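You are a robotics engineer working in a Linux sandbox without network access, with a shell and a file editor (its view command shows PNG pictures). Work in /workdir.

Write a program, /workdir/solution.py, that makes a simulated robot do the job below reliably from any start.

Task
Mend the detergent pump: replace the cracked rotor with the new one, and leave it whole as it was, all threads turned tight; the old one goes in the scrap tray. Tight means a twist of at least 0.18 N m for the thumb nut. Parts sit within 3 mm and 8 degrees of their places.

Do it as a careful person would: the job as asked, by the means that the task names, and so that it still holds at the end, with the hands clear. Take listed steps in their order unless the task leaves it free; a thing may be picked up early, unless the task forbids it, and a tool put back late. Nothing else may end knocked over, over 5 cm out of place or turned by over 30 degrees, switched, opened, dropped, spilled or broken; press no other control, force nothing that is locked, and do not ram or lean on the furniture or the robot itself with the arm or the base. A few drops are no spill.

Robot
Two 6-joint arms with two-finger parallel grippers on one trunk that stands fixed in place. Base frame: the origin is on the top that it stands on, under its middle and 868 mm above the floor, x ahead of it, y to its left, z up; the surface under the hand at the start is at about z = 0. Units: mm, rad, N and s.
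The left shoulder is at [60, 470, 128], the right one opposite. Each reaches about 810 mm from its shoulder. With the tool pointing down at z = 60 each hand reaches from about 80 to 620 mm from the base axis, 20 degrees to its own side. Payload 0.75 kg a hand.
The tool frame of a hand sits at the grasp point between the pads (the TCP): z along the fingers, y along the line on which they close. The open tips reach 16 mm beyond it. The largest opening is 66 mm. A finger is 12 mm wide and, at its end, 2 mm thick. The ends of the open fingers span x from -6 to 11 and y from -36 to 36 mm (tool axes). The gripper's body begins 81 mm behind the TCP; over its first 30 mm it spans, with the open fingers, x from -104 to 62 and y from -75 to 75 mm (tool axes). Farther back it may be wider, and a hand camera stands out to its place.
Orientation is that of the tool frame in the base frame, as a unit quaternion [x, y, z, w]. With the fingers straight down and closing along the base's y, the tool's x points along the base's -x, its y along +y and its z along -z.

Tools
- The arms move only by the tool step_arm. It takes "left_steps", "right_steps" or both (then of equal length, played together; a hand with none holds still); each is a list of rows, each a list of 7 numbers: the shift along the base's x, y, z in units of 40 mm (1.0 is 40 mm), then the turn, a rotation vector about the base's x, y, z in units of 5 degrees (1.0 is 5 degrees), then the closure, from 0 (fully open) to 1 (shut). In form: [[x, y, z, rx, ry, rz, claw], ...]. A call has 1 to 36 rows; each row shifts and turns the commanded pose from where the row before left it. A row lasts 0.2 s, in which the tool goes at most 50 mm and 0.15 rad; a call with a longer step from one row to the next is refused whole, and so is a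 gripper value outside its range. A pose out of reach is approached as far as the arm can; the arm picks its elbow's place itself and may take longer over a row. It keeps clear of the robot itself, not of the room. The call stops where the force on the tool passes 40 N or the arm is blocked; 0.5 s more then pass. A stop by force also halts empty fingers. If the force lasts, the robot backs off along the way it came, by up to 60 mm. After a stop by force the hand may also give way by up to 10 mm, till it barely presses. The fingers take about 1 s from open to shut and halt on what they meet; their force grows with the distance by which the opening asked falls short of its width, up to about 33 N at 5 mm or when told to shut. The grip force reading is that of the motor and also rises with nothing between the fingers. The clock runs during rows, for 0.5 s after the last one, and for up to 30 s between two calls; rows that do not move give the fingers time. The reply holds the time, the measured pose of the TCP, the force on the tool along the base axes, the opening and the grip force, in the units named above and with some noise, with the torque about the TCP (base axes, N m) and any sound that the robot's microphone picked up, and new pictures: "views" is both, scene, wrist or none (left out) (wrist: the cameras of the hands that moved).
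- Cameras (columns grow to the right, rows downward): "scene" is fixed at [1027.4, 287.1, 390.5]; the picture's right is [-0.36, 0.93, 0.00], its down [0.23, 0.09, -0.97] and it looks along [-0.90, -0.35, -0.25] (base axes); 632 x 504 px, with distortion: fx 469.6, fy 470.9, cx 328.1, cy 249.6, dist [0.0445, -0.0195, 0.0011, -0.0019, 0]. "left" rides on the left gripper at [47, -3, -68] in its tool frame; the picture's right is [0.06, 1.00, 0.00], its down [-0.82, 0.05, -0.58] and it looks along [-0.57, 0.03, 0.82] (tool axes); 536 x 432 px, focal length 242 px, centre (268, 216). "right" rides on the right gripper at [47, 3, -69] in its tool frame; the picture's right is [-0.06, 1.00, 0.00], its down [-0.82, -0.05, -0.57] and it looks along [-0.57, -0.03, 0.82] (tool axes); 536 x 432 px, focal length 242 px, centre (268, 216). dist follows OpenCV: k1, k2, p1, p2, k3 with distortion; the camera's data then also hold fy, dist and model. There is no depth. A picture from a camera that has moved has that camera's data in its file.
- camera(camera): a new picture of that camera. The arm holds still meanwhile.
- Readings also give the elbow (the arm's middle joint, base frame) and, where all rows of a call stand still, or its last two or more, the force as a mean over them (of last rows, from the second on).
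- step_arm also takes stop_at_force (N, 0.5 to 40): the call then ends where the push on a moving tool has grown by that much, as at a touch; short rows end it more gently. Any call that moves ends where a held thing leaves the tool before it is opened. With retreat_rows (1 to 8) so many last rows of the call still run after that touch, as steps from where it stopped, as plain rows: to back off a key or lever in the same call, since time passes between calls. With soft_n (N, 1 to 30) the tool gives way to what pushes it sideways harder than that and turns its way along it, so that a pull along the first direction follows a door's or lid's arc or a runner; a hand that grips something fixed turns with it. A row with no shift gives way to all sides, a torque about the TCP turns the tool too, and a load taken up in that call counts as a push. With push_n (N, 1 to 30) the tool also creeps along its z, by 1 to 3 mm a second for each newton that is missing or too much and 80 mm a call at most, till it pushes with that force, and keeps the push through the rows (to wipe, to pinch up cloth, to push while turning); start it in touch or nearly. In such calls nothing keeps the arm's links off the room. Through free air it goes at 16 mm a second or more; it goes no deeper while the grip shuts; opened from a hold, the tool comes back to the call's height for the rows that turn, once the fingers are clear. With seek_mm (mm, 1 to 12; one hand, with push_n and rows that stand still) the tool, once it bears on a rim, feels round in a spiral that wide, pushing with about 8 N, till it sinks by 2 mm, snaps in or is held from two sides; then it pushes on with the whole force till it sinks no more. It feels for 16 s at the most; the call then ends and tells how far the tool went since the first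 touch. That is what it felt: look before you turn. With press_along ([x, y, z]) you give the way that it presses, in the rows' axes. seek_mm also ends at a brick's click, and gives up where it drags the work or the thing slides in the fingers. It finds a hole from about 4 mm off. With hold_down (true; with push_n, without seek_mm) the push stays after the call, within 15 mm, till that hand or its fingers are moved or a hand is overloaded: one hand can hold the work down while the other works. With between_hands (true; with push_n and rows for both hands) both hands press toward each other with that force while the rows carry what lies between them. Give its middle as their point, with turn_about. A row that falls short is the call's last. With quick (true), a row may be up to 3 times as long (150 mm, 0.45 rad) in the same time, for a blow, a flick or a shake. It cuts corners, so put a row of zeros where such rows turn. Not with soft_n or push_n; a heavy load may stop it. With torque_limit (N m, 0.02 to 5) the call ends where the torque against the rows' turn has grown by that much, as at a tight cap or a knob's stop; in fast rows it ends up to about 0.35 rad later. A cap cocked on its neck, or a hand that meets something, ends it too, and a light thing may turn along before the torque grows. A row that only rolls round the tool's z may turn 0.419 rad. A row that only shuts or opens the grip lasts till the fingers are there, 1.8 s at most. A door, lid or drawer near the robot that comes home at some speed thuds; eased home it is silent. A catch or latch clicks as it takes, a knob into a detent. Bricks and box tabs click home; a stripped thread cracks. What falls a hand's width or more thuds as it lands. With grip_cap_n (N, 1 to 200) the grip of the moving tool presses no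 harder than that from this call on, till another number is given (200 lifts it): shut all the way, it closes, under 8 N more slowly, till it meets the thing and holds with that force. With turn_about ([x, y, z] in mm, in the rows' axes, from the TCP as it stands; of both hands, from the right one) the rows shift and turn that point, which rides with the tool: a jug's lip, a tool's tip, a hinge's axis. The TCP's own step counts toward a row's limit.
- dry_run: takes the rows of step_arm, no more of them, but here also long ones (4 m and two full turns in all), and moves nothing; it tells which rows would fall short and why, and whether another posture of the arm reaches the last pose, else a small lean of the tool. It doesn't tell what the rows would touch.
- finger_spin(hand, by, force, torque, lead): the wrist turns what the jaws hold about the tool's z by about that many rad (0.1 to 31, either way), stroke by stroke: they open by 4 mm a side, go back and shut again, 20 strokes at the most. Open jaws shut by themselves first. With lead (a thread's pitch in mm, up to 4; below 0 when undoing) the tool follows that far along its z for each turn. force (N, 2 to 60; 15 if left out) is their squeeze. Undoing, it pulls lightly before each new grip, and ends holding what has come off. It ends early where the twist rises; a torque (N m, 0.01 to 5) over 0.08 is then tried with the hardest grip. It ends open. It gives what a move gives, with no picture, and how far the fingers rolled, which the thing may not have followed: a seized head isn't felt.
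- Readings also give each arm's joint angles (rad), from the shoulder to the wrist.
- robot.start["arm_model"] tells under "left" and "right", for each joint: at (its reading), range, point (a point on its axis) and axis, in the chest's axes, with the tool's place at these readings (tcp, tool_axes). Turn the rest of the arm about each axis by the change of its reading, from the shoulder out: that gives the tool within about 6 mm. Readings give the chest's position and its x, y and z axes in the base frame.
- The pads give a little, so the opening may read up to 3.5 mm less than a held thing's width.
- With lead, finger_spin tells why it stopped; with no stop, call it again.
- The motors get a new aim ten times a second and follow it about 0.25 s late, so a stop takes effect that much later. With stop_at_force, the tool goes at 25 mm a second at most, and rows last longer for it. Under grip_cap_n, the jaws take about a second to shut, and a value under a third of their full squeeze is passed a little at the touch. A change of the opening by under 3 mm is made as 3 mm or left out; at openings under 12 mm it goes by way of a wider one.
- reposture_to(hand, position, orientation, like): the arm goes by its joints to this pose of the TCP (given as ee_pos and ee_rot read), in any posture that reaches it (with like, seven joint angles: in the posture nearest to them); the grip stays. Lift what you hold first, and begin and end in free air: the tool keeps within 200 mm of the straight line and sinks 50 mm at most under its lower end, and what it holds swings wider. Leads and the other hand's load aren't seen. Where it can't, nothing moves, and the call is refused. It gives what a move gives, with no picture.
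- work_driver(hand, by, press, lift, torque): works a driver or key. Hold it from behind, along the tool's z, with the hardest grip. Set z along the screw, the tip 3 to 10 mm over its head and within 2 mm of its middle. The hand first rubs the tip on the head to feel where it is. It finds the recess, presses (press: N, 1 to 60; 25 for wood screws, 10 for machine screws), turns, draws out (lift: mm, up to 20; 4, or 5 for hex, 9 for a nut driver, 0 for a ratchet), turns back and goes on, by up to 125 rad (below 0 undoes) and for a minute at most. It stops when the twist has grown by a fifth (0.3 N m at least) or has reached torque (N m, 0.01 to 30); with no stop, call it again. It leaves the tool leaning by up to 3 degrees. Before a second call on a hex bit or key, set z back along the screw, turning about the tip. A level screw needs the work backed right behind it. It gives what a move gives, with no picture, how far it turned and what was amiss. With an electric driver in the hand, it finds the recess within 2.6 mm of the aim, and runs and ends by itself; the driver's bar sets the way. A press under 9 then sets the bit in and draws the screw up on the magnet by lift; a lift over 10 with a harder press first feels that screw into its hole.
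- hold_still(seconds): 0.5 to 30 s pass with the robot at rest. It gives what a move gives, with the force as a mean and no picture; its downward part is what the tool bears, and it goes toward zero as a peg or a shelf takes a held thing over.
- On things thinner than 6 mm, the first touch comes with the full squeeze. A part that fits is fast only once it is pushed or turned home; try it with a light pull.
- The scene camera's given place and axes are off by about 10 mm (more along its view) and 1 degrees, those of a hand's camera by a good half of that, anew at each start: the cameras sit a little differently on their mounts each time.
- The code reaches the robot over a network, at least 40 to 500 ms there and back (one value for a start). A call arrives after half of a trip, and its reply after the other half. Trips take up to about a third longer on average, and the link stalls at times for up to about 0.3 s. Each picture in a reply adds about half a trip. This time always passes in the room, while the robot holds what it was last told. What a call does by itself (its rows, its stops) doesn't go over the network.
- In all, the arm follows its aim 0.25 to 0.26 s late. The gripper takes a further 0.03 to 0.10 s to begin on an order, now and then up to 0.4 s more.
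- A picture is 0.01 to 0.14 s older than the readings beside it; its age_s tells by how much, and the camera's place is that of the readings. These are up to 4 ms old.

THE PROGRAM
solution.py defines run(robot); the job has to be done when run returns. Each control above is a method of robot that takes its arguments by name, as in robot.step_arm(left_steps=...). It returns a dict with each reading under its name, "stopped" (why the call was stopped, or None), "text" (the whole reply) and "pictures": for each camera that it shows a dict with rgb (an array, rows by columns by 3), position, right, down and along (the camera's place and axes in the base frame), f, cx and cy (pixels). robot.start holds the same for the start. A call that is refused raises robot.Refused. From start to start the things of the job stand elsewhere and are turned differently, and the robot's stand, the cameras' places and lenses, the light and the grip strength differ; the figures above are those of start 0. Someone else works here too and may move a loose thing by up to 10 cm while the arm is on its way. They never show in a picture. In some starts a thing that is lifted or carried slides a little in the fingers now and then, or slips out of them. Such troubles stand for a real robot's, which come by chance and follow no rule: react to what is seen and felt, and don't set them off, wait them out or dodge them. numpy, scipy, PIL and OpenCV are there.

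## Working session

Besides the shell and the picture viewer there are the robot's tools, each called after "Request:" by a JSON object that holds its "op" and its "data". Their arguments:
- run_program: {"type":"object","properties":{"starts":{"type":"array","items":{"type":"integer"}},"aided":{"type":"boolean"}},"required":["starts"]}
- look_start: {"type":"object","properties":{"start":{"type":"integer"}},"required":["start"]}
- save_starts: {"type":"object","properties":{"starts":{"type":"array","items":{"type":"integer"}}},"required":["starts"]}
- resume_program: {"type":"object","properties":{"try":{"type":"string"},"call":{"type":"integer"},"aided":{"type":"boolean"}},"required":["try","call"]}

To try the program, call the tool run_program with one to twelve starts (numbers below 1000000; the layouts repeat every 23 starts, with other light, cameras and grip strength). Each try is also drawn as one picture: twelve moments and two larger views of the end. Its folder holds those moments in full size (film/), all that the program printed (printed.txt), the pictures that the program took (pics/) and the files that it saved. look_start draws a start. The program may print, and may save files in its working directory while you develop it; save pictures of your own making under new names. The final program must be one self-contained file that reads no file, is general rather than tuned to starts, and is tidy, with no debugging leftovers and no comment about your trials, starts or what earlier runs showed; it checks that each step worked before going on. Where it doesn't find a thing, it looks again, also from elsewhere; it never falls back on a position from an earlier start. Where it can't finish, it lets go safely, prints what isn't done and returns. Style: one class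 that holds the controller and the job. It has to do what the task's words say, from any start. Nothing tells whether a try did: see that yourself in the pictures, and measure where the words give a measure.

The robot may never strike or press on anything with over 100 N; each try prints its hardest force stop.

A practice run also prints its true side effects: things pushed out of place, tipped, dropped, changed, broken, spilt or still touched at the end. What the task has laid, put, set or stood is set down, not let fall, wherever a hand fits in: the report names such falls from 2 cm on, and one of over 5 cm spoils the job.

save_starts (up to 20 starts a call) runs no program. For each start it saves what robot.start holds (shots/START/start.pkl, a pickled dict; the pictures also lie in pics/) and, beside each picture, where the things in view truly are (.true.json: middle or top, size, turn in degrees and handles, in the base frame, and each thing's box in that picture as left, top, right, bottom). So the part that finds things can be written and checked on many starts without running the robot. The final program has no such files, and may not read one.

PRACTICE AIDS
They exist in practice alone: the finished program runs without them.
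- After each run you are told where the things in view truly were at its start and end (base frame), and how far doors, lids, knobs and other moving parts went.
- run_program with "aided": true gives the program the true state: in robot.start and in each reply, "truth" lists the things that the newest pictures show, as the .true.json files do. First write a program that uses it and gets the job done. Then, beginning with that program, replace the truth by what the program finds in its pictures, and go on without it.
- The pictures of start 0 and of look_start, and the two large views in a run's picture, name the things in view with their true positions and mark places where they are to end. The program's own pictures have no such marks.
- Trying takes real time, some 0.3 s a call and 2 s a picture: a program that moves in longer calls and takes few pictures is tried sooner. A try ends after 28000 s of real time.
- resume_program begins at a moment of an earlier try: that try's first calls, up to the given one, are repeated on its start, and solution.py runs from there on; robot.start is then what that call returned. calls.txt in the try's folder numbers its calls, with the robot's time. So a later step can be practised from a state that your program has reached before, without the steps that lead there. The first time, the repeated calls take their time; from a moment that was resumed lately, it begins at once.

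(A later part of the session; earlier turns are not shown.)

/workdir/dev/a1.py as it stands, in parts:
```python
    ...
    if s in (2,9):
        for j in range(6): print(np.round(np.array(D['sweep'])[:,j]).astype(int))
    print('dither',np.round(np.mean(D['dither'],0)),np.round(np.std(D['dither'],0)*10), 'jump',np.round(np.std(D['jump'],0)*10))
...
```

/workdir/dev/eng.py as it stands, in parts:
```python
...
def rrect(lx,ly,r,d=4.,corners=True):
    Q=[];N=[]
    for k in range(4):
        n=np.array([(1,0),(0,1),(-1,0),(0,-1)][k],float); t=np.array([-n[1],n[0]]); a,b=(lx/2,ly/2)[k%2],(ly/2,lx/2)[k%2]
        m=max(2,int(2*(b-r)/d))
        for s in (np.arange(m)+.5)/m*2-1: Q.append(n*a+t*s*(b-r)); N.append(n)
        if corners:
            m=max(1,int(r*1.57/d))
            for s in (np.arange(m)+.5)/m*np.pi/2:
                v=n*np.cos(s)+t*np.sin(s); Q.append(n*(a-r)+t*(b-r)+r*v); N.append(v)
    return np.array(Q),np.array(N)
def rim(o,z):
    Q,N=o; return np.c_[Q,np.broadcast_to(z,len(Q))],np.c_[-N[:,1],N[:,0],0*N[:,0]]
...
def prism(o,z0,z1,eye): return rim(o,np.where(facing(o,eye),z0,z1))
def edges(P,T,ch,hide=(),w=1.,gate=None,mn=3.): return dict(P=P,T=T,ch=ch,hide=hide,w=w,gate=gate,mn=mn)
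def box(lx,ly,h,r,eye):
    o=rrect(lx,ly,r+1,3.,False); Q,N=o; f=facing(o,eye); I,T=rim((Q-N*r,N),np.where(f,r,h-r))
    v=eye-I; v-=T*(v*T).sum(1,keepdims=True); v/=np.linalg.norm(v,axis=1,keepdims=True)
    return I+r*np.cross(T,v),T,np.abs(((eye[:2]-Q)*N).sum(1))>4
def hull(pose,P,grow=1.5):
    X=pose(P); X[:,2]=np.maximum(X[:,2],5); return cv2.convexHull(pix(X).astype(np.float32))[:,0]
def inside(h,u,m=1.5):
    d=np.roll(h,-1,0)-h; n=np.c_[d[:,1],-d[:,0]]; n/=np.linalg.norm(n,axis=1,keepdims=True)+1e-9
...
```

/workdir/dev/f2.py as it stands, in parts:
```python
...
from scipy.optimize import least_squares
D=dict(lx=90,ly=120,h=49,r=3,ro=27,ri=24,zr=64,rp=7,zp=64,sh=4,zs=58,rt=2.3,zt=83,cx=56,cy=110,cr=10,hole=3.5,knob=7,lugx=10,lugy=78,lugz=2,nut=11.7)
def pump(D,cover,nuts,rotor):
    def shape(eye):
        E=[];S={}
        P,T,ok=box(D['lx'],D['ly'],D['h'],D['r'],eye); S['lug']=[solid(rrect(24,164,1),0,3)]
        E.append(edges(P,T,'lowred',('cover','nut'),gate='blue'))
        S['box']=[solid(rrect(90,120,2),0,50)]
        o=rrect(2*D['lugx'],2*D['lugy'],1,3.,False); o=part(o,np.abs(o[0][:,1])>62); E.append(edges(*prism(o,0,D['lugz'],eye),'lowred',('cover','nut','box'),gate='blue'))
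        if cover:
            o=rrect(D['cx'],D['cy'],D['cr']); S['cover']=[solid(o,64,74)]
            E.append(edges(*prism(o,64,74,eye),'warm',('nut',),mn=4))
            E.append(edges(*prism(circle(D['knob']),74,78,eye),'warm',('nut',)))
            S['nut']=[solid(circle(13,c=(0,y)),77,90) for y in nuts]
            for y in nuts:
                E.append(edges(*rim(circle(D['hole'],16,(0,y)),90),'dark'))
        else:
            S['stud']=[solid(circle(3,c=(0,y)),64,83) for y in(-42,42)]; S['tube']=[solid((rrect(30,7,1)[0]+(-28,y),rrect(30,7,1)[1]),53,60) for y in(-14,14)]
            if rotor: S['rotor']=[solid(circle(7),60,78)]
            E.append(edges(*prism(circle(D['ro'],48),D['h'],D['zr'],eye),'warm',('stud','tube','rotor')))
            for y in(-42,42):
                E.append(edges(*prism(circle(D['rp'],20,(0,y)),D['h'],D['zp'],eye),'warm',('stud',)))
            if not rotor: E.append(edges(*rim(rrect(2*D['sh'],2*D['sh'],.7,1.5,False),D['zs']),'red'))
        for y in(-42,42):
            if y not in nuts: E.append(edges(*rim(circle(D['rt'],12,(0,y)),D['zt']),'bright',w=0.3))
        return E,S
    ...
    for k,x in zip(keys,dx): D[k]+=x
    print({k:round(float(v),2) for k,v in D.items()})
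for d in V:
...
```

View /workdir/pics/m.png

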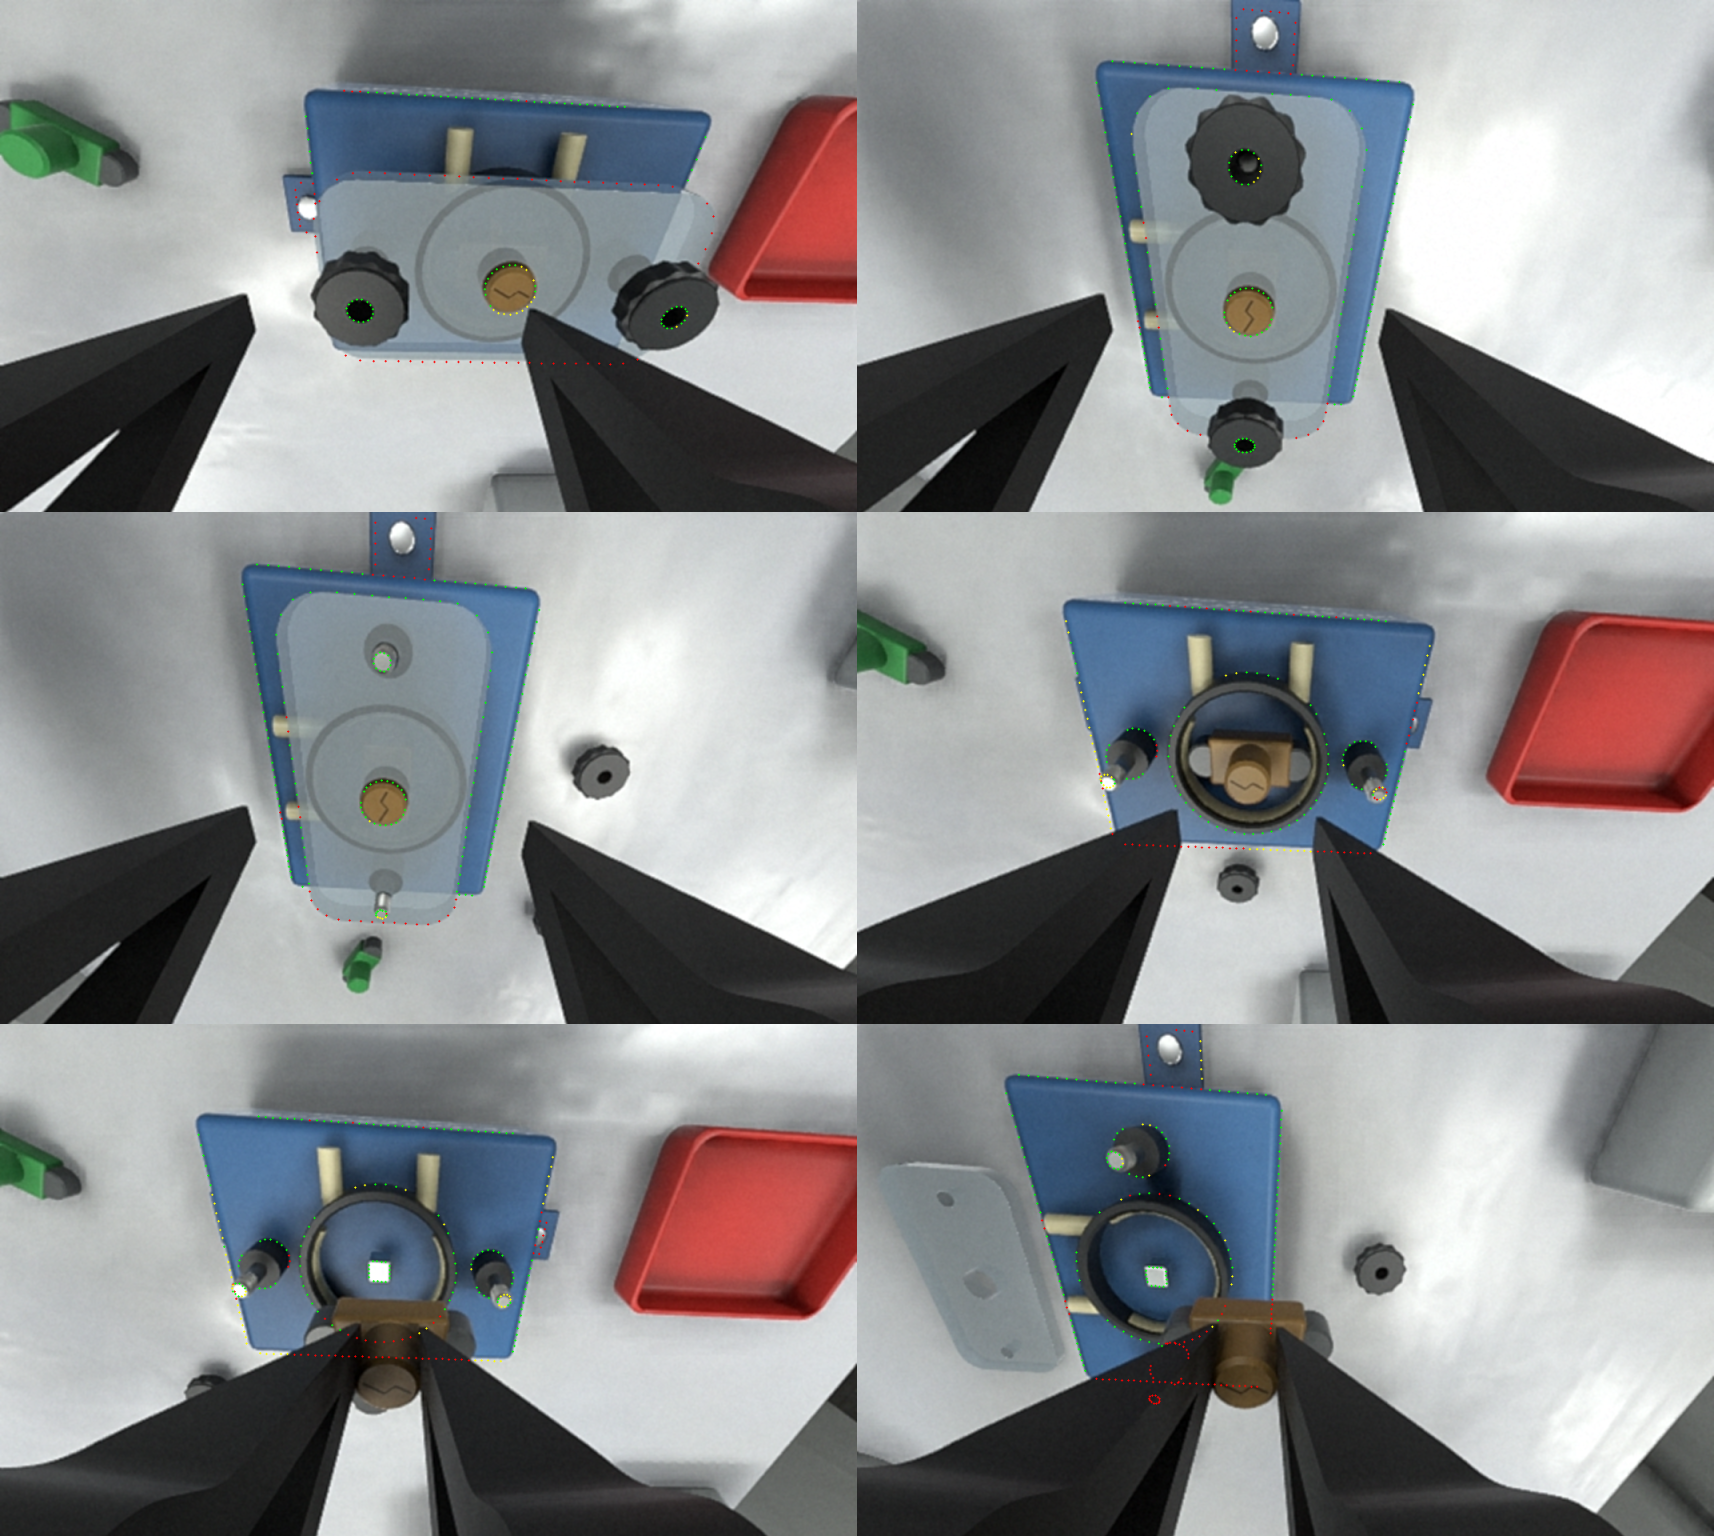

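```bash
cd /workdir; python3 - <<'E'
s=open('dev/eng.py').read()
a=s.index('def box('); b=s.index('def hull')
s=s[:a]+'''def box(lx,ly,h,r,eye):
    Q,N=rrect(lx,ly,r+1,3.,False); slant=((eye[:2]-Q)*N).sum(1)/np.hypot(np.linalg.norm(eye[:2]-Q,axis=1),eye[2])
    I,T=rim((Q-N*r,N),np.where(slant>0.1,r,h-r))
    v=eye-I; v-=T*(v*T).sum(1,keepdims=True); v/=np.linalg.norm(v,axis=1,keepdims=True)
    ok=(slant<0.015)|(slant>0.16)
    return (I+r*np.cross(T,v))[ok],T[ok],ok
'''+s[b:]
open('dev/eng.py','w').write(s)
s=open('dev/f2.py').read()
s=s.replace("lugx=10,lugy=78,lugz=2","lugx=11,lugy=84,lugz=3").replace("h=49","h=50").replace("ro=27","ro=28").replace("zs=58","zs=60")
s=s.replace("            E.append(edges(*prism(o,64,74,eye),'warm',('nut',),mn=4))","            E.append(edges(*prism(o,64,74,eye),'warm',('nut',),mn=4))\n            E.append(edges(*prism(o,64,74,eye),'lowred',('nut','box','lug'),mn=4))")
s=s.replace("(47,49,","(49,").replace("range(4)","range(6)").replace("    print({k","    if it==5: print({k")
open('dev/f2.py','w').write(s)
E
time python3 dev/f2.py
```

```text
Traceback (most recent call last):
  File "/workdir/dev/f2.py", line 53, in <module>
    q=np.vstack([m[0][m[2]] for m in M]); n=np.vstack([m[1][m[2]] for m in M]); P=pts(D); X=pose(P); r=((pix(X)-q)*n).sum(1)
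                                                                                            ~~~~^^^
  File "/workdir/dev/eng.py", line 9, in __call__
    def __call__(s,P): return np.asarray(P,float)@s.R.T+s.p
                              ~~~~~~~~~~~~~~~~~~~^~~~~~
ValueError: matmul: Input operand 0 does not have enough dimensions (has 0, gufunc core with signature (n?,k),(k,m?)->(n?,m?) requires 1)

real	0m1.408s
user	0m1.347s
sys	0m0.259s
```

View /workdir/pics/m.png

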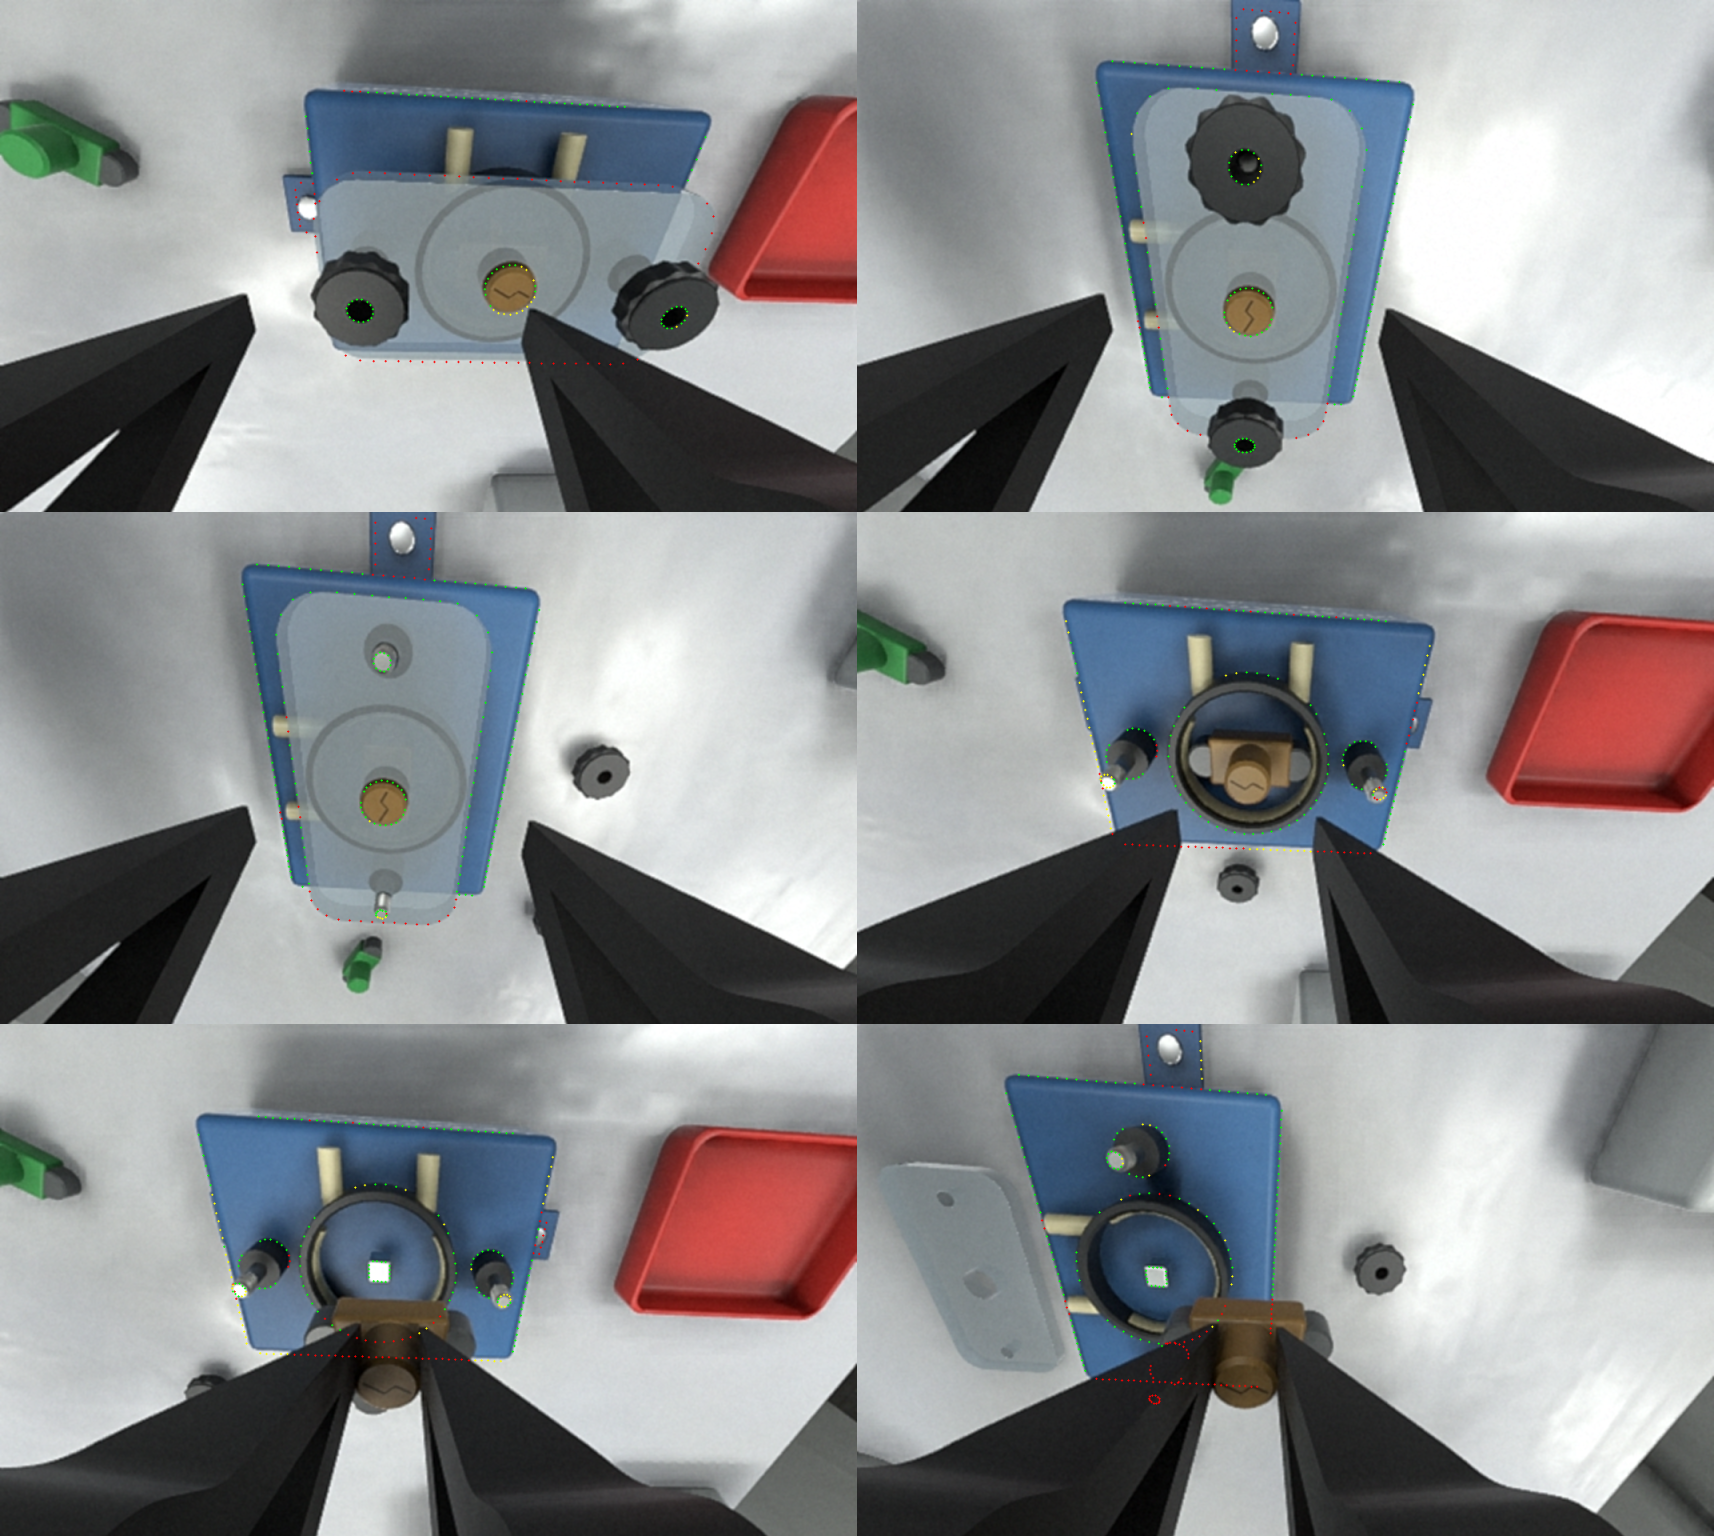

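```bash
cd /workdir; ls; ls dev runs; cat dev/eng.py
```

```text
dev
pics
runs
shots
solution.py
start0
tab.py
dev:
a1.py
base.py
e1.py
e2.py
e3.py
e4.py
e5.py
e6.py
eng.py
f1.py
f2.py
fing.py
geo.py
kin.py
kin_core.py
last.sh
mont.py
poses4.pkl
zoom.py

runs:
002_start1
004_start4
005_start4
006_start4
007_start4
008_start4
009_start2
009_start23
009_start6
009_start9
import numpy as np, cv2, pickle
from scipy.spatial.transform import Rotation as Rot
from scipy.ndimage import gaussian_filter1d

class Pose:
    def __init__(s,R=None,p=(0,0,0)):
        s.R=np.eye(3) if R is None else np.asarray(R,float); s.p=np.array(p,float)
    def __mul__(s,o): return Pose(s.R@o.R,s.R@o.p+s.p)
    def __call__(s,P): return np.asarray(P,float)@s.R.T+s.p
    def inv(s): return Pose(s.R.T,-s.R.T@s.p)
    def moved(s,x): return Pose(Rot.from_rotvec(x[3:6]).as_matrix()@s.R,s.p+x[:3])
    def minus(s,o): return np.r_[s.p-o.p,Rot.from_matrix(s.R@o.R.T).as_rotvec()]
F,CX,CY=241.6,267.5,215.5
def campose(p):
    U,_,V=np.linalg.svd(np.c_[p['right'],p['down'],p['along']]); return Pose(U@V,p['position'])
def toolpose(o): return Pose(Rot.from_quat(o['left_ee_rot']).as_matrix(),o['left_ee_pos'])
def pix(X): return np.stack([CX+F*X[...,0]/X[...,2],CY+F*X[...,1]/X[...,2]],-1)
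def balance(rgb):
    a=rgb.astype(np.float32); s=a[:260:4,::4].reshape(-1,3)
    m=(s.min(1)>0.7*s.max(1))&(s.min(1)>90)&(s.max(1)<245)
    return a/np.median(s[m]/s[m].mean(1,keepdims=True),0)
class View:
    def __init__(s,p):
        s.rgb=p['rgb']; a=s.img=balance(p['rgb']); r,g,b=a[...,0],a[...,1],a[...,2]
        s.ch={'red':r,'dark':-(r+g+b)/3,'bright':(r+g+b)/3,'blue':b-r,'warm':r-b,'lowblue':-b,'lowred':-r,'green':g-(r+b)/2}
        s.blue=(b-r)/(b+r+20)
def samp(ch,u,n,s):
    q=(u[:,None]+n[:,None]*s[None,:,None]).astype(np.float32)
    return cv2.remap(np.ascontiguousarray(ch,np.float32),q[...,0],q[...,1],cv2.INTER_LINEAR,borderMode=cv2.BORDER_REPLICATE)
def circle(r,n=24,c=(0,0)):
    a=(np.arange(n)+.5)*2*np.pi/n; N=np.c_[np.cos(a),np.sin(a)]
    return N*r+c,N
def rrect(lx,ly,r,d=4.,corners=True):
    Q=[];N=[]
    for k in range(4):
        n=np.array([(1,0),(0,1),(-1,0),(0,-1)][k],float); t=np.array([-n[1],n[0]]); a,b=(lx/2,ly/2)[k%2],(ly/2,lx/2)[k%2]
        m=max(2,int(2*(b-r)/d))
        for s in (np.arange(m)+.5)/m*2-1: Q.append(n*a+t*s*(b-r)); N.append(n)
        if corners:
            m=max(1,int(r*1.57/d))
            for s in (np.arange(m)+.5)/m*np.pi/2:
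                v=n*np.cos(s)+t*np.sin(s); Q.append(n*(a-r)+t*(b-r)+r*v); N.append(v)
    return np.array(Q),np.array(N)
def rim(o,z):
    Q,N=o; return np.c_[Q,np.broadcast_to(z,len(Q))],np.c_[-N[:,1],N[:,0],0*N[:,0]]
def facing(o,eye): return ((eye[:2]-o[0])*o[1]).sum(1)>0
def part(o,m): return o[0][m],o[1][m]
def prism(o,z0,z1,eye): return rim(o,np.where(facing(o,eye),z0,z1))
def edges(P,T,ch,hide=(),w=1.,gate=None,mn=3.): return dict(P=P,T=T,ch=ch,hide=hide,w=w,gate=gate,mn=mn)
def box(lx,ly,h,r,eye):
    Q,N=rrect(lx,ly,r+1,3.,False); slant=((eye[:2]-Q)*N).sum(1)/np.hypot(np.linalg.norm(eye[:2]-Q,axis=1),eye[2])
    I,T=rim((Q-N*r,N),np.where(slant>0.1,r,h-r))
    v=eye-I; v-=T*(v*T).sum(1,keepdims=True); v/=np.linalg.norm(v,axis=1,keepdims=True)
    ok=(slant<0.015)|(slant>0.16)
    return (I+r*np.cross(T,v))[ok],T[ok],ok
def hull(pose,P,grow=1.5):
    X=pose(P); X[:,2]=np.maximum(X[:,2],5); return cv2.convexHull(pix(X).astype(np.float32))[:,0]
def inside(h,u,m=1.5):
    d=np.roll(h,-1,0)-h; n=np.c_[d[:,1],-d[:,0]]; n/=np.linalg.norm(n,axis=1,keepdims=True)+1e-9
    n*=np.sign(((h-h.mean(0))*n).sum(1))[:,None]
    return (((u[:,None]-h)*n).sum(2)<m).all(1)
def solid(o,z0,z1): return np.vstack([rim(o,z0)[0],rim(o,z1)[0]])
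def match(v,pose,e,rng,hulls):
    X=pose(e['P']); u=pix(X); d=pix(X+e['T']@pose.R.T*0.3)-u; n=np.c_[-d[:,1],d[:,0]]; n/=np.linalg.norm(n,axis=1,keepdims=True)+1e-9
    ok=(X[:,2]>15)&(u[:,0]>3)&(u[:,0]<532)&(u[:,1]>3)&(u[:,1]<428)
    for h in e['hide']:
        for hh in hulls.get(h,()): ok&=~inside(hh,u)
    s=np.arange(-rng-3,rng+3.01,.5); g=-2*gaussian_filter1d(samp(v.ch[e['ch']],u,n,s),1.6,axis=1,order=1)
    c=np.zeros_like(g,bool); c[:,6:-6]=(g[:,6:-6]>=g[:,5:-7])&(g[:,6:-6]>g[:,7:-5])
    if e['gate']=='blue':
        b=samp(v.blue,u,n,s); c[:,6:-6]&=(b[:,:-12]>0.17)&(b[:,12:]<0.07)
    sc=np.where(c&(g>e['mn']),np.sqrt(np.abs(g))*np.exp(-.5*(s/rng)**2),0); k=np.clip(sc.argmax(1),1,len(s)-2); i=np.arange(len(u))
    a,c,d=g[i,k-1],g[i,k],g[i,k+1]; off=s[k]+.25*np.clip((a-d)/np.minimum(a-2*c+d,-1e-6),-1,1)
    return u+n*off[:,None],n,ok&(sc[i,k]>0),ok
def fit(v,shape,pose,sig,rngs,prior=None,extra={}):
    prior=prior or pose
    for rng in rngs:
        E,S=shape(pose.inv().p); hulls={k:[hull(pose,P) for P in Ps] for k,Ps in S.items()}; hulls.update(extra)
        M=[match(v,pose,e,rng,hulls) for e in E]
        P=np.vstack([e['P'][m[2]] for e,m in zip(E,M)]); q=np.vstack([m[0][m[2]] for m in M]); n=np.vstack([m[1][m[2]] for m in M]); w0=np.concatenate([np.full(m[2].sum(),e['w']) for e,m in zip(E,M)])
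        for c in (rng/2,rng/3,rng/4,rng/5,rng/5):
            X=pose(P); r=((pix(X)-q)*n).sum(1)
            g=np.c_[n,-(n*X[:,:2]).sum(1)/X[:,2]]*(F/X[:,2:]); J=np.c_[g,np.cross(X-pose.p,g)]
            w=w0/(1+(r/max(c,.5))**2)**2; H=J.T@(J*w[:,None]); W=np.diag(1/np.asarray(sig)**2)
            pose=pose.moved(-np.linalg.solve(H+W,J.T@(w*r)+W@pose.minus(prior)))
    return pose,dict(E=E,M=M,r=r,H=H,good=(np.abs(r)<1).sum(),seen=sum(m[3].sum() for m in M))
def show(v,pose,info,sc=2):
    im=cv2.resize(v.rgb,None,fx=sc,fy=sc,interpolation=cv2.INTER_CUBIC)
    for e,m in zip(info['E'],info['M']):
        u=pix(pose(e['P'])); r=np.abs(((u-m[0])*m[1]).sum(1))
        for p,g,o,rr in zip(u,m[2],m[3],r):
            if o: cv2.circle(im,tuple(int(round((a+.5)*sc-.5)) for a in p),1,(0,255,0) if g and rr<.7 else (255,255,0) if g else (255,0,0),-1)
    return im
```

```bash
cd /workdir; cat dev/f2.py; cat dev/base.py; cat dev/kin_core.py; cat dev/fing.py
```

```text
import sys; sys.path.insert(0,'dev')
from eng import *; from mont import mont
from scipy.optimize import least_squares
D=dict(lx=90,ly=120,h=50,r=3,ro=28,ri=24,zr=64,rp=7,zp=64,sh=4,zs=60,rt=2.3,zt=83,cx=56,cy=110,cr=10,hole=3.5,knob=7,lugx=11,lugy=84,lugz=3,nut=11.7)
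def pump(D,cover,nuts,rotor):
    def shape(eye):
        E=[];S={}
        P,T,ok=box(D['lx'],D['ly'],D['h'],D['r'],eye); S['lug']=[solid(rrect(24,164,1),0,3)]
        E.append(edges(P,T,'lowred',('cover','nut'),gate='blue'))
        S['box']=[solid(rrect(90,120,2),0,50)]
        o=rrect(2*D['lugx'],2*D['lugy'],1,3.,False); o=part(o,np.abs(o[0][:,1])>62); E.append(edges(*prism(o,0,D['lugz'],eye),'lowred',('cover','nut','box'),gate='blue'))
        if cover:
            o=rrect(D['cx'],D['cy'],D['cr']); S['cover']=[solid(o,64,74)]
            E.append(edges(*prism(o,64,74,eye),'warm',('nut',),mn=4))
            E.append(edges(*prism(o,64,74,eye),'lowred',('nut','box','lug'),mn=4))
            E.append(edges(*prism(circle(D['knob']),74,78,eye),'warm',('nut',)))
            S['nut']=[solid(circle(13,c=(0,y)),77,90) for y in nuts]
            for y in nuts:
                E.append(edges(*rim(circle(D['hole'],16,(0,y)),90),'dark'))
        else:
            S['stud']=[solid(circle(3,c=(0,y)),64,83) for y in(-42,42)]; S['tube']=[solid((rrect(30,7,1)[0]+(-28,y),rrect(30,7,1)[1]),53,60) for y in(-14,14)]
            if rotor: S['rotor']=[solid(circle(7),60,78)]
            E.append(edges(*prism(circle(D['ro'],48),D['h'],D['zr'],eye),'warm',('stud','tube','rotor')))
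            for y in(-42,42):
                E.append(edges(*prism(circle(D['rp'],20,(0,y)),D['h'],D['zp'],eye),'warm',('stud',)))
            if not rotor: E.append(edges(*rim(rrect(2*D['sh'],2*D['sh'],.7,1.5,False),D['zs']),'red'))
        for y in(-42,42):
            if y not in nuts: E.append(edges(*rim(circle(D['rt'],12,(0,y)),D['zt']),'bright',w=0.3))
        return E,S
    return shape
V=[]
sets=[('004_start4',(2,4,6,8,10,12,14,16,18,22,24,26),1,(-42,42),1),('008_start4',(18,20,26)[:1],1,(),1),('008_start4',(49,51,55,60),0,(),1),('008_start4',(66,68,70,72,74),0,(),0)]
C=Pose(None,(270,220,0))
for run,ids,cv_,nu,ro in sets:
    L=pickle.load(open(f'runs/{run}/log.pkl','rb'))
    for i in ids:
        p=L[i]['pictures']['left']; cam=campose(p); tool=toolpose(L[i-1]); ct=tool.inv()*cam; ct.p=np.array([48.95,6.3,-64.6])
        pose=(tool.moved(np.r_[.75,-.9,-1.7,np.radians([1.87,.53,-.45])])*ct).inv()*C
        V.append(dict(v=View(p),pose=pose,a=(cv_,nu,ro),i=i,tool=tool,ct=ct))
sig=np.r_[[10]*3,[.05]*3]
keys=list(D)
for it in range(6):
    for d in V:
        d['pose'],d['info']=fit(d['v'],pump(D,*d['a']),d['pose'],sig,(12,8,5,3,2) if it==0 else (3,2))
    # linear step on dims with poses eliminated
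    HH=np.eye(len(keys))*0.3; bb=np.zeros(len(keys))
    for d in V:
        pose=d['pose']; E,M=d['info']['E'],d['info']['M']; eye=pose.inv().p
        def pts(D): 
            EE=pump(D,*d['a'])(eye)[0]
            if any(len(e['P'])!=len(m[2]) for e,m in zip(EE,M)): return None
            return np.vstack([e['P'][m[2]] for e,m in zip(EE,M)])
        q=np.vstack([m[0][m[2]] for m in M]); n=np.vstack([m[1][m[2]] for m in M]); P=pts(D); X=pose(P); r=((pix(X)-q)*n).sum(1)
        g=np.c_[n,-(n*X[:,:2]).sum(1)/X[:,2]]*(F/X[:,2:]); J=np.c_[g,np.cross(X-pose.p,g)]; K=[]
        for k in keys:
            for e in(1e-4,-1e-4):
                P1=pts({**D,k:D[k]+e})
                if P1 is not None and np.abs(P1-P).max()<1e-2: break
            else: P1=P
            K.append((((P1-P)/e@pose.R.T)*g).sum(1))
        K=np.array(K).T; w=1/(1+(r/.5)**2); A=np.c_[K,J]; H=A.T@(A*w[:,None]); b=A.T@(w*r); m=len(keys)
        S=H[:m,m:]@np.linalg.inv(H[m:,m:]+np.diag(1/sig**2)); HH+=H[:m,:m]-S@H[m:,:m]; bb+=b[:m]-S@b[m:]
    dx=-np.linalg.solve(HH,bb)
    for k,x in zip(keys,dx): D[k]+=x
    if it==5: print({k:round(float(v),2) for k,v in D.items()})
for d in V:
    e=(C*d['pose'].inv()*d['ct'].inv()).minus(d['tool']); print(d['i'],np.round(e[:3],1),np.round(np.degrees(e[3:]),2),d['info']['good'],d['info']['seen'])
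mont([show(d['v'],d['pose'],d['info'])[:640] for d in [V[k] for k in(4,7,12,15,19,21)]],'pics/m.png',2,0.8)
import pickle, numpy as np, cv2
from scipy.spatial.transform import Rotation as Rot
DOWN = Rot.from_quat([0,1,0,0])
class X:
    def __init__(s, robot):
        s.r=robot; s.last=robot.start; s.log=[]; s.claw=0.0
        s.cp=np.array(robot.start['left_ee_pos'],float); s.cr=Rot.from_quat(robot.start['left_ee_rot'])
        s.truth={}
        s.rec('start',robot.start)
    def rec(s,tag,o):
        if 'left_ee_pos' in o: s.last=o
        d=dict(o); d['tag']=tag; d['cp']=s.cp.copy(); d['cr']=s.cr.as_quat(); s.log.append(d)
        t=o.get('truth') or []
        if isinstance(t,dict): t=t.get('things',[])
        for th in t:
            if 'centre' in th: s.truth.setdefault(th['name'],th)
        if 'left_ee_pos' in o:
            e=(Rot.from_quat(o['left_ee_rot'])*s.cr.inv()).as_rotvec(degrees=True)
            print(len(s.log)-1,tag,'t',o['t'],'cmd',np.round(s.cp,1),'pos',o['left_ee_pos'],'rerr',np.round(e,1),'F',o['left_contact_force'],'T',o['left_ft_torque'],'w',o['left_width'],o['left_finger_force'],'stop',o['stopped'])
            extra=[l for l in o['text'].split('\n') if not l.startswith(('t:','left_','right_','chest'))]
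            if extra: print('    ',extra)
        return o
    @property
    def pos(s): return np.array(s.last['left_ee_pos'],float)
    @property
    def rot(s): return Rot.from_quat(s.last['left_ee_rot'])
    def go(s,p=None,r=None,claw=None,step=30,tag='go',hold=1,views='none',**k):
        p=s.cp if p is None else np.array(p,float); r=s.cr if r is None else r
        if claw is not None: s.claw=claw
        d=p-s.cp; w=(r*s.cr.inv()).as_rotvec()
        n=max(1,int(np.ceil(max(np.linalg.norm(d)/step,np.linalg.norm(w)/0.14))))
        rows=[list(d/n/40)+list(np.degrees(w)/n/5)+[s.claw]]*n+[[0]*6+[s.claw]]*hold
        rows=[[float(v) for v in x] for x in rows]
        s.cp=p; s.cr=r
        kk={} if views=='none' else {'views':views}
        for i in range(0,len(rows),36):
            o=s.r.step_arm(left_steps=rows[i:i+36],**kk,**k)
        return s.rec(tag,o)
    def pic(s,cam='left',tag='pic'):
        return s.rec(tag,s.r.camera(camera=cam))
    def save(s):
        pickle.dump(s.log,open('log.pkl','wb'))
def yaw(a,tilt=0): return Rot.from_euler('z',a,degrees=True)*Rot.from_euler('y',tilt,degrees=True)*DOWN
def settle(x,p,r,claw=None,n=4,tol=0.6,**k):
    p=np.array(p,float)
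    x.go(p,r,claw,**k)
    for i in range(n):
        e=p-x.pos; w=(r*x.rot.inv())
        if np.linalg.norm(e)<tol and w.magnitude()<0.01: break
        x.go(x.cp+e,w*x.cr,tag='fix',hold=0)
def sync(x): x.cp=x.pos; x.cr=x.rot
def roll(x,a,dz=0,claw=None,pre=[],post=[],tag='roll',**k):
    if claw is not None: x.claw=claw
    n=int(np.ceil(abs(a)/0.41)); ax=-x.cr.apply([0,0,1])
    rows=pre+[[0,0,dz/n/40]+list(np.degrees(ax*a/n)/5)+[x.claw]]*n+post
    rows=[[float(v) for v in r] for r in rows]
    x.cr=Rot.from_rotvec(ax*a)*x.cr; x.cp=x.cp+(0,0,dz)
    o=x.rec(tag,x.r.step_arm(left_steps=rows,**k)); print('      q7',o['left_joint angles'][6]); return o
def unscrew(x):
    op=1-36/66; tot=0
    for k in range(10):
        q7=x.last['left_joint angles'][6]
        roll(x,-2.85-q7,claw=op,pre=[[0]*6+[op]],post=[[0]*6+[op],[0]*6+[1]])
        q7=x.last['left_joint angles'][6]
        roll(x,2.85-q7,dz=0.9,claw=1); tot+=2.85-q7
        z=x.pos[2]
        x.go(x.cp+(0,0,14),tag='pull',hold=0); print('turns',tot/6.283,'rise',x.pos[2]-z)
        if k>=4: x.pic()
        if x.pos[2]-z>5: return
        x.go(x.cp-(0,0,14),tag='back',hold=0)
import numpy as np,pickle
from scipy.spatial.transform import Rotation as Rot
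J6=[0,1,3,4,5,6]
class Kin:
    def __init__(s,start):
        m=start['arm_model']['left']; s.at=np.array(m['at'])[J6]; s.pt=np.array(m['point'])[J6]+start['chest position']; s.ax=np.array(m['axis'])[J6]
        s.ax/=np.linalg.norm(s.ax,axis=1,keepdims=True)
        s.tcp=np.array(m['tcp'])+start['chest position']; s.R=Rot.from_matrix(np.array(m['tool_axes']).T).as_matrix()
    def fk(s,q):
        R=np.eye(3);t=np.zeros(3);A=[];P=[]
        for a,p,d in zip(s.ax,s.pt,q-s.at):
            A.append(R@a);P.append(R@p+t); r=Rot.from_rotvec(a*d).as_matrix(); t=t+R@(p-r@p); R=R@r
        p=R@s.tcp+t; A=np.array(A)
        return p,R@s.R,np.vstack([np.cross(A,p-np.array(P)).T,A.T])
    def ik(s,p,R,q):
        q=np.array(q,float)
        for i in range(6):
            p0,R0,J=s.fk(q); q=q+np.linalg.solve(J,np.r_[p-p0,Rot.from_matrix(R@R0.T).as_rotvec()])
        return q
import sys; sys.path.insert(0,'dev')
from geo import *
def line(g,a,b,rng=3):
    a,b=np.array(a,float),np.array(b,float)
    for it in range(3):
        d=(b-a)/np.linalg.norm(b-a); n=np.array([d[1],-d[0]])
        u=a+(b-a)*np.linspace(0,1,20)[:,None]
        s,v=profiles(g,u,np.tile(n,(20,1)),rng+2,0.25); G=np.abs(gaussian_filter1d(v,3,axis=1,order=1)); off=s[G.argmax(1)]
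        c=np.polyfit(np.linspace(0,1,20),off,1); a,b=a+n*c[1],b+n*(c[0]+c[1])
    return np.cross([*a,1],[*b,1])
def corners(g,c1,c2,o,i):
    c1,c2,o,i=[np.array(v,float) for v in(c1,c2,o,i)]
    A=line(g,c1+(o-c1)*.15,o); B=line(g,c1+(c2-c1)*.2,c1+(c2-c1)*.8); C=line(g,c2+(i-c2)*.1,i)
    p=np.cross(A,B);q=np.cross(B,C)
    return p[:2]/p[2],q[:2]/q[2],A,C
if __name__=='__main__':
    L=pickle.load(open('runs/004_start4/log.pkl','rb'))
    p=L[30]['pictures']['left']; g=p['rgb'][...,0].astype(float); 
    l=corners(g,(153.5,183),(159,206),(110,196),(140,245)); r=corners(g,(331,192),(326,214),(380,215),(337,255))
    g2=L[34]['pictures']['left']['rgb'][...,0].astype(float)
    l2=corners(g2,(199,186),(202,208),(160,202),(190,250)); r2=corners(g2,(288,191),(285,212),(330,217),(289,255))
    R,t=campose(p); Rt=Rot.from_quat(L[29]['left_ee_rot']).as_matrix(); Rc=Rt.T@R; tc=Rt.T@(t-L[29]['left_ee_pos']); print(Rc,tc)
    ray=lambda u:Rc@np.array([(u[0]-CX)/F,(u[1]-CY)/F,1])
    for k in(0,1):
        rs=np.array([ray(c[k]) for c in(l,l2,r2,r)]); rs/=np.hypot(rs[:,0],rs[:,2])[:,None]
        print([np.round(c[k],2) for c in(l,l2,r2,r)],np.round(rs,4).tolist())
        D=(66.1-32.9)/((rs[3,1]-rs[0,1])-(rs[2,1]-rs[1,1])); print('D',D,np.round(rs*D,2).tolist())
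    for k in (2,3):
        K=np.array([[F,0,CX],[0,F,CY],[0,0,1]])
        N=[Rc@K.T@c[k] for c in(l,l2,r2,r)]; N=np.array([n/np.linalg.norm(n) for n in N]); 
        for M in (N[:2],N[2:],N*[[1,1,1],[1,1,1],[1,-1,1],[1,-1,1]]): print(k,np.round(np.linalg.svd(M)[2][-1],3))
```

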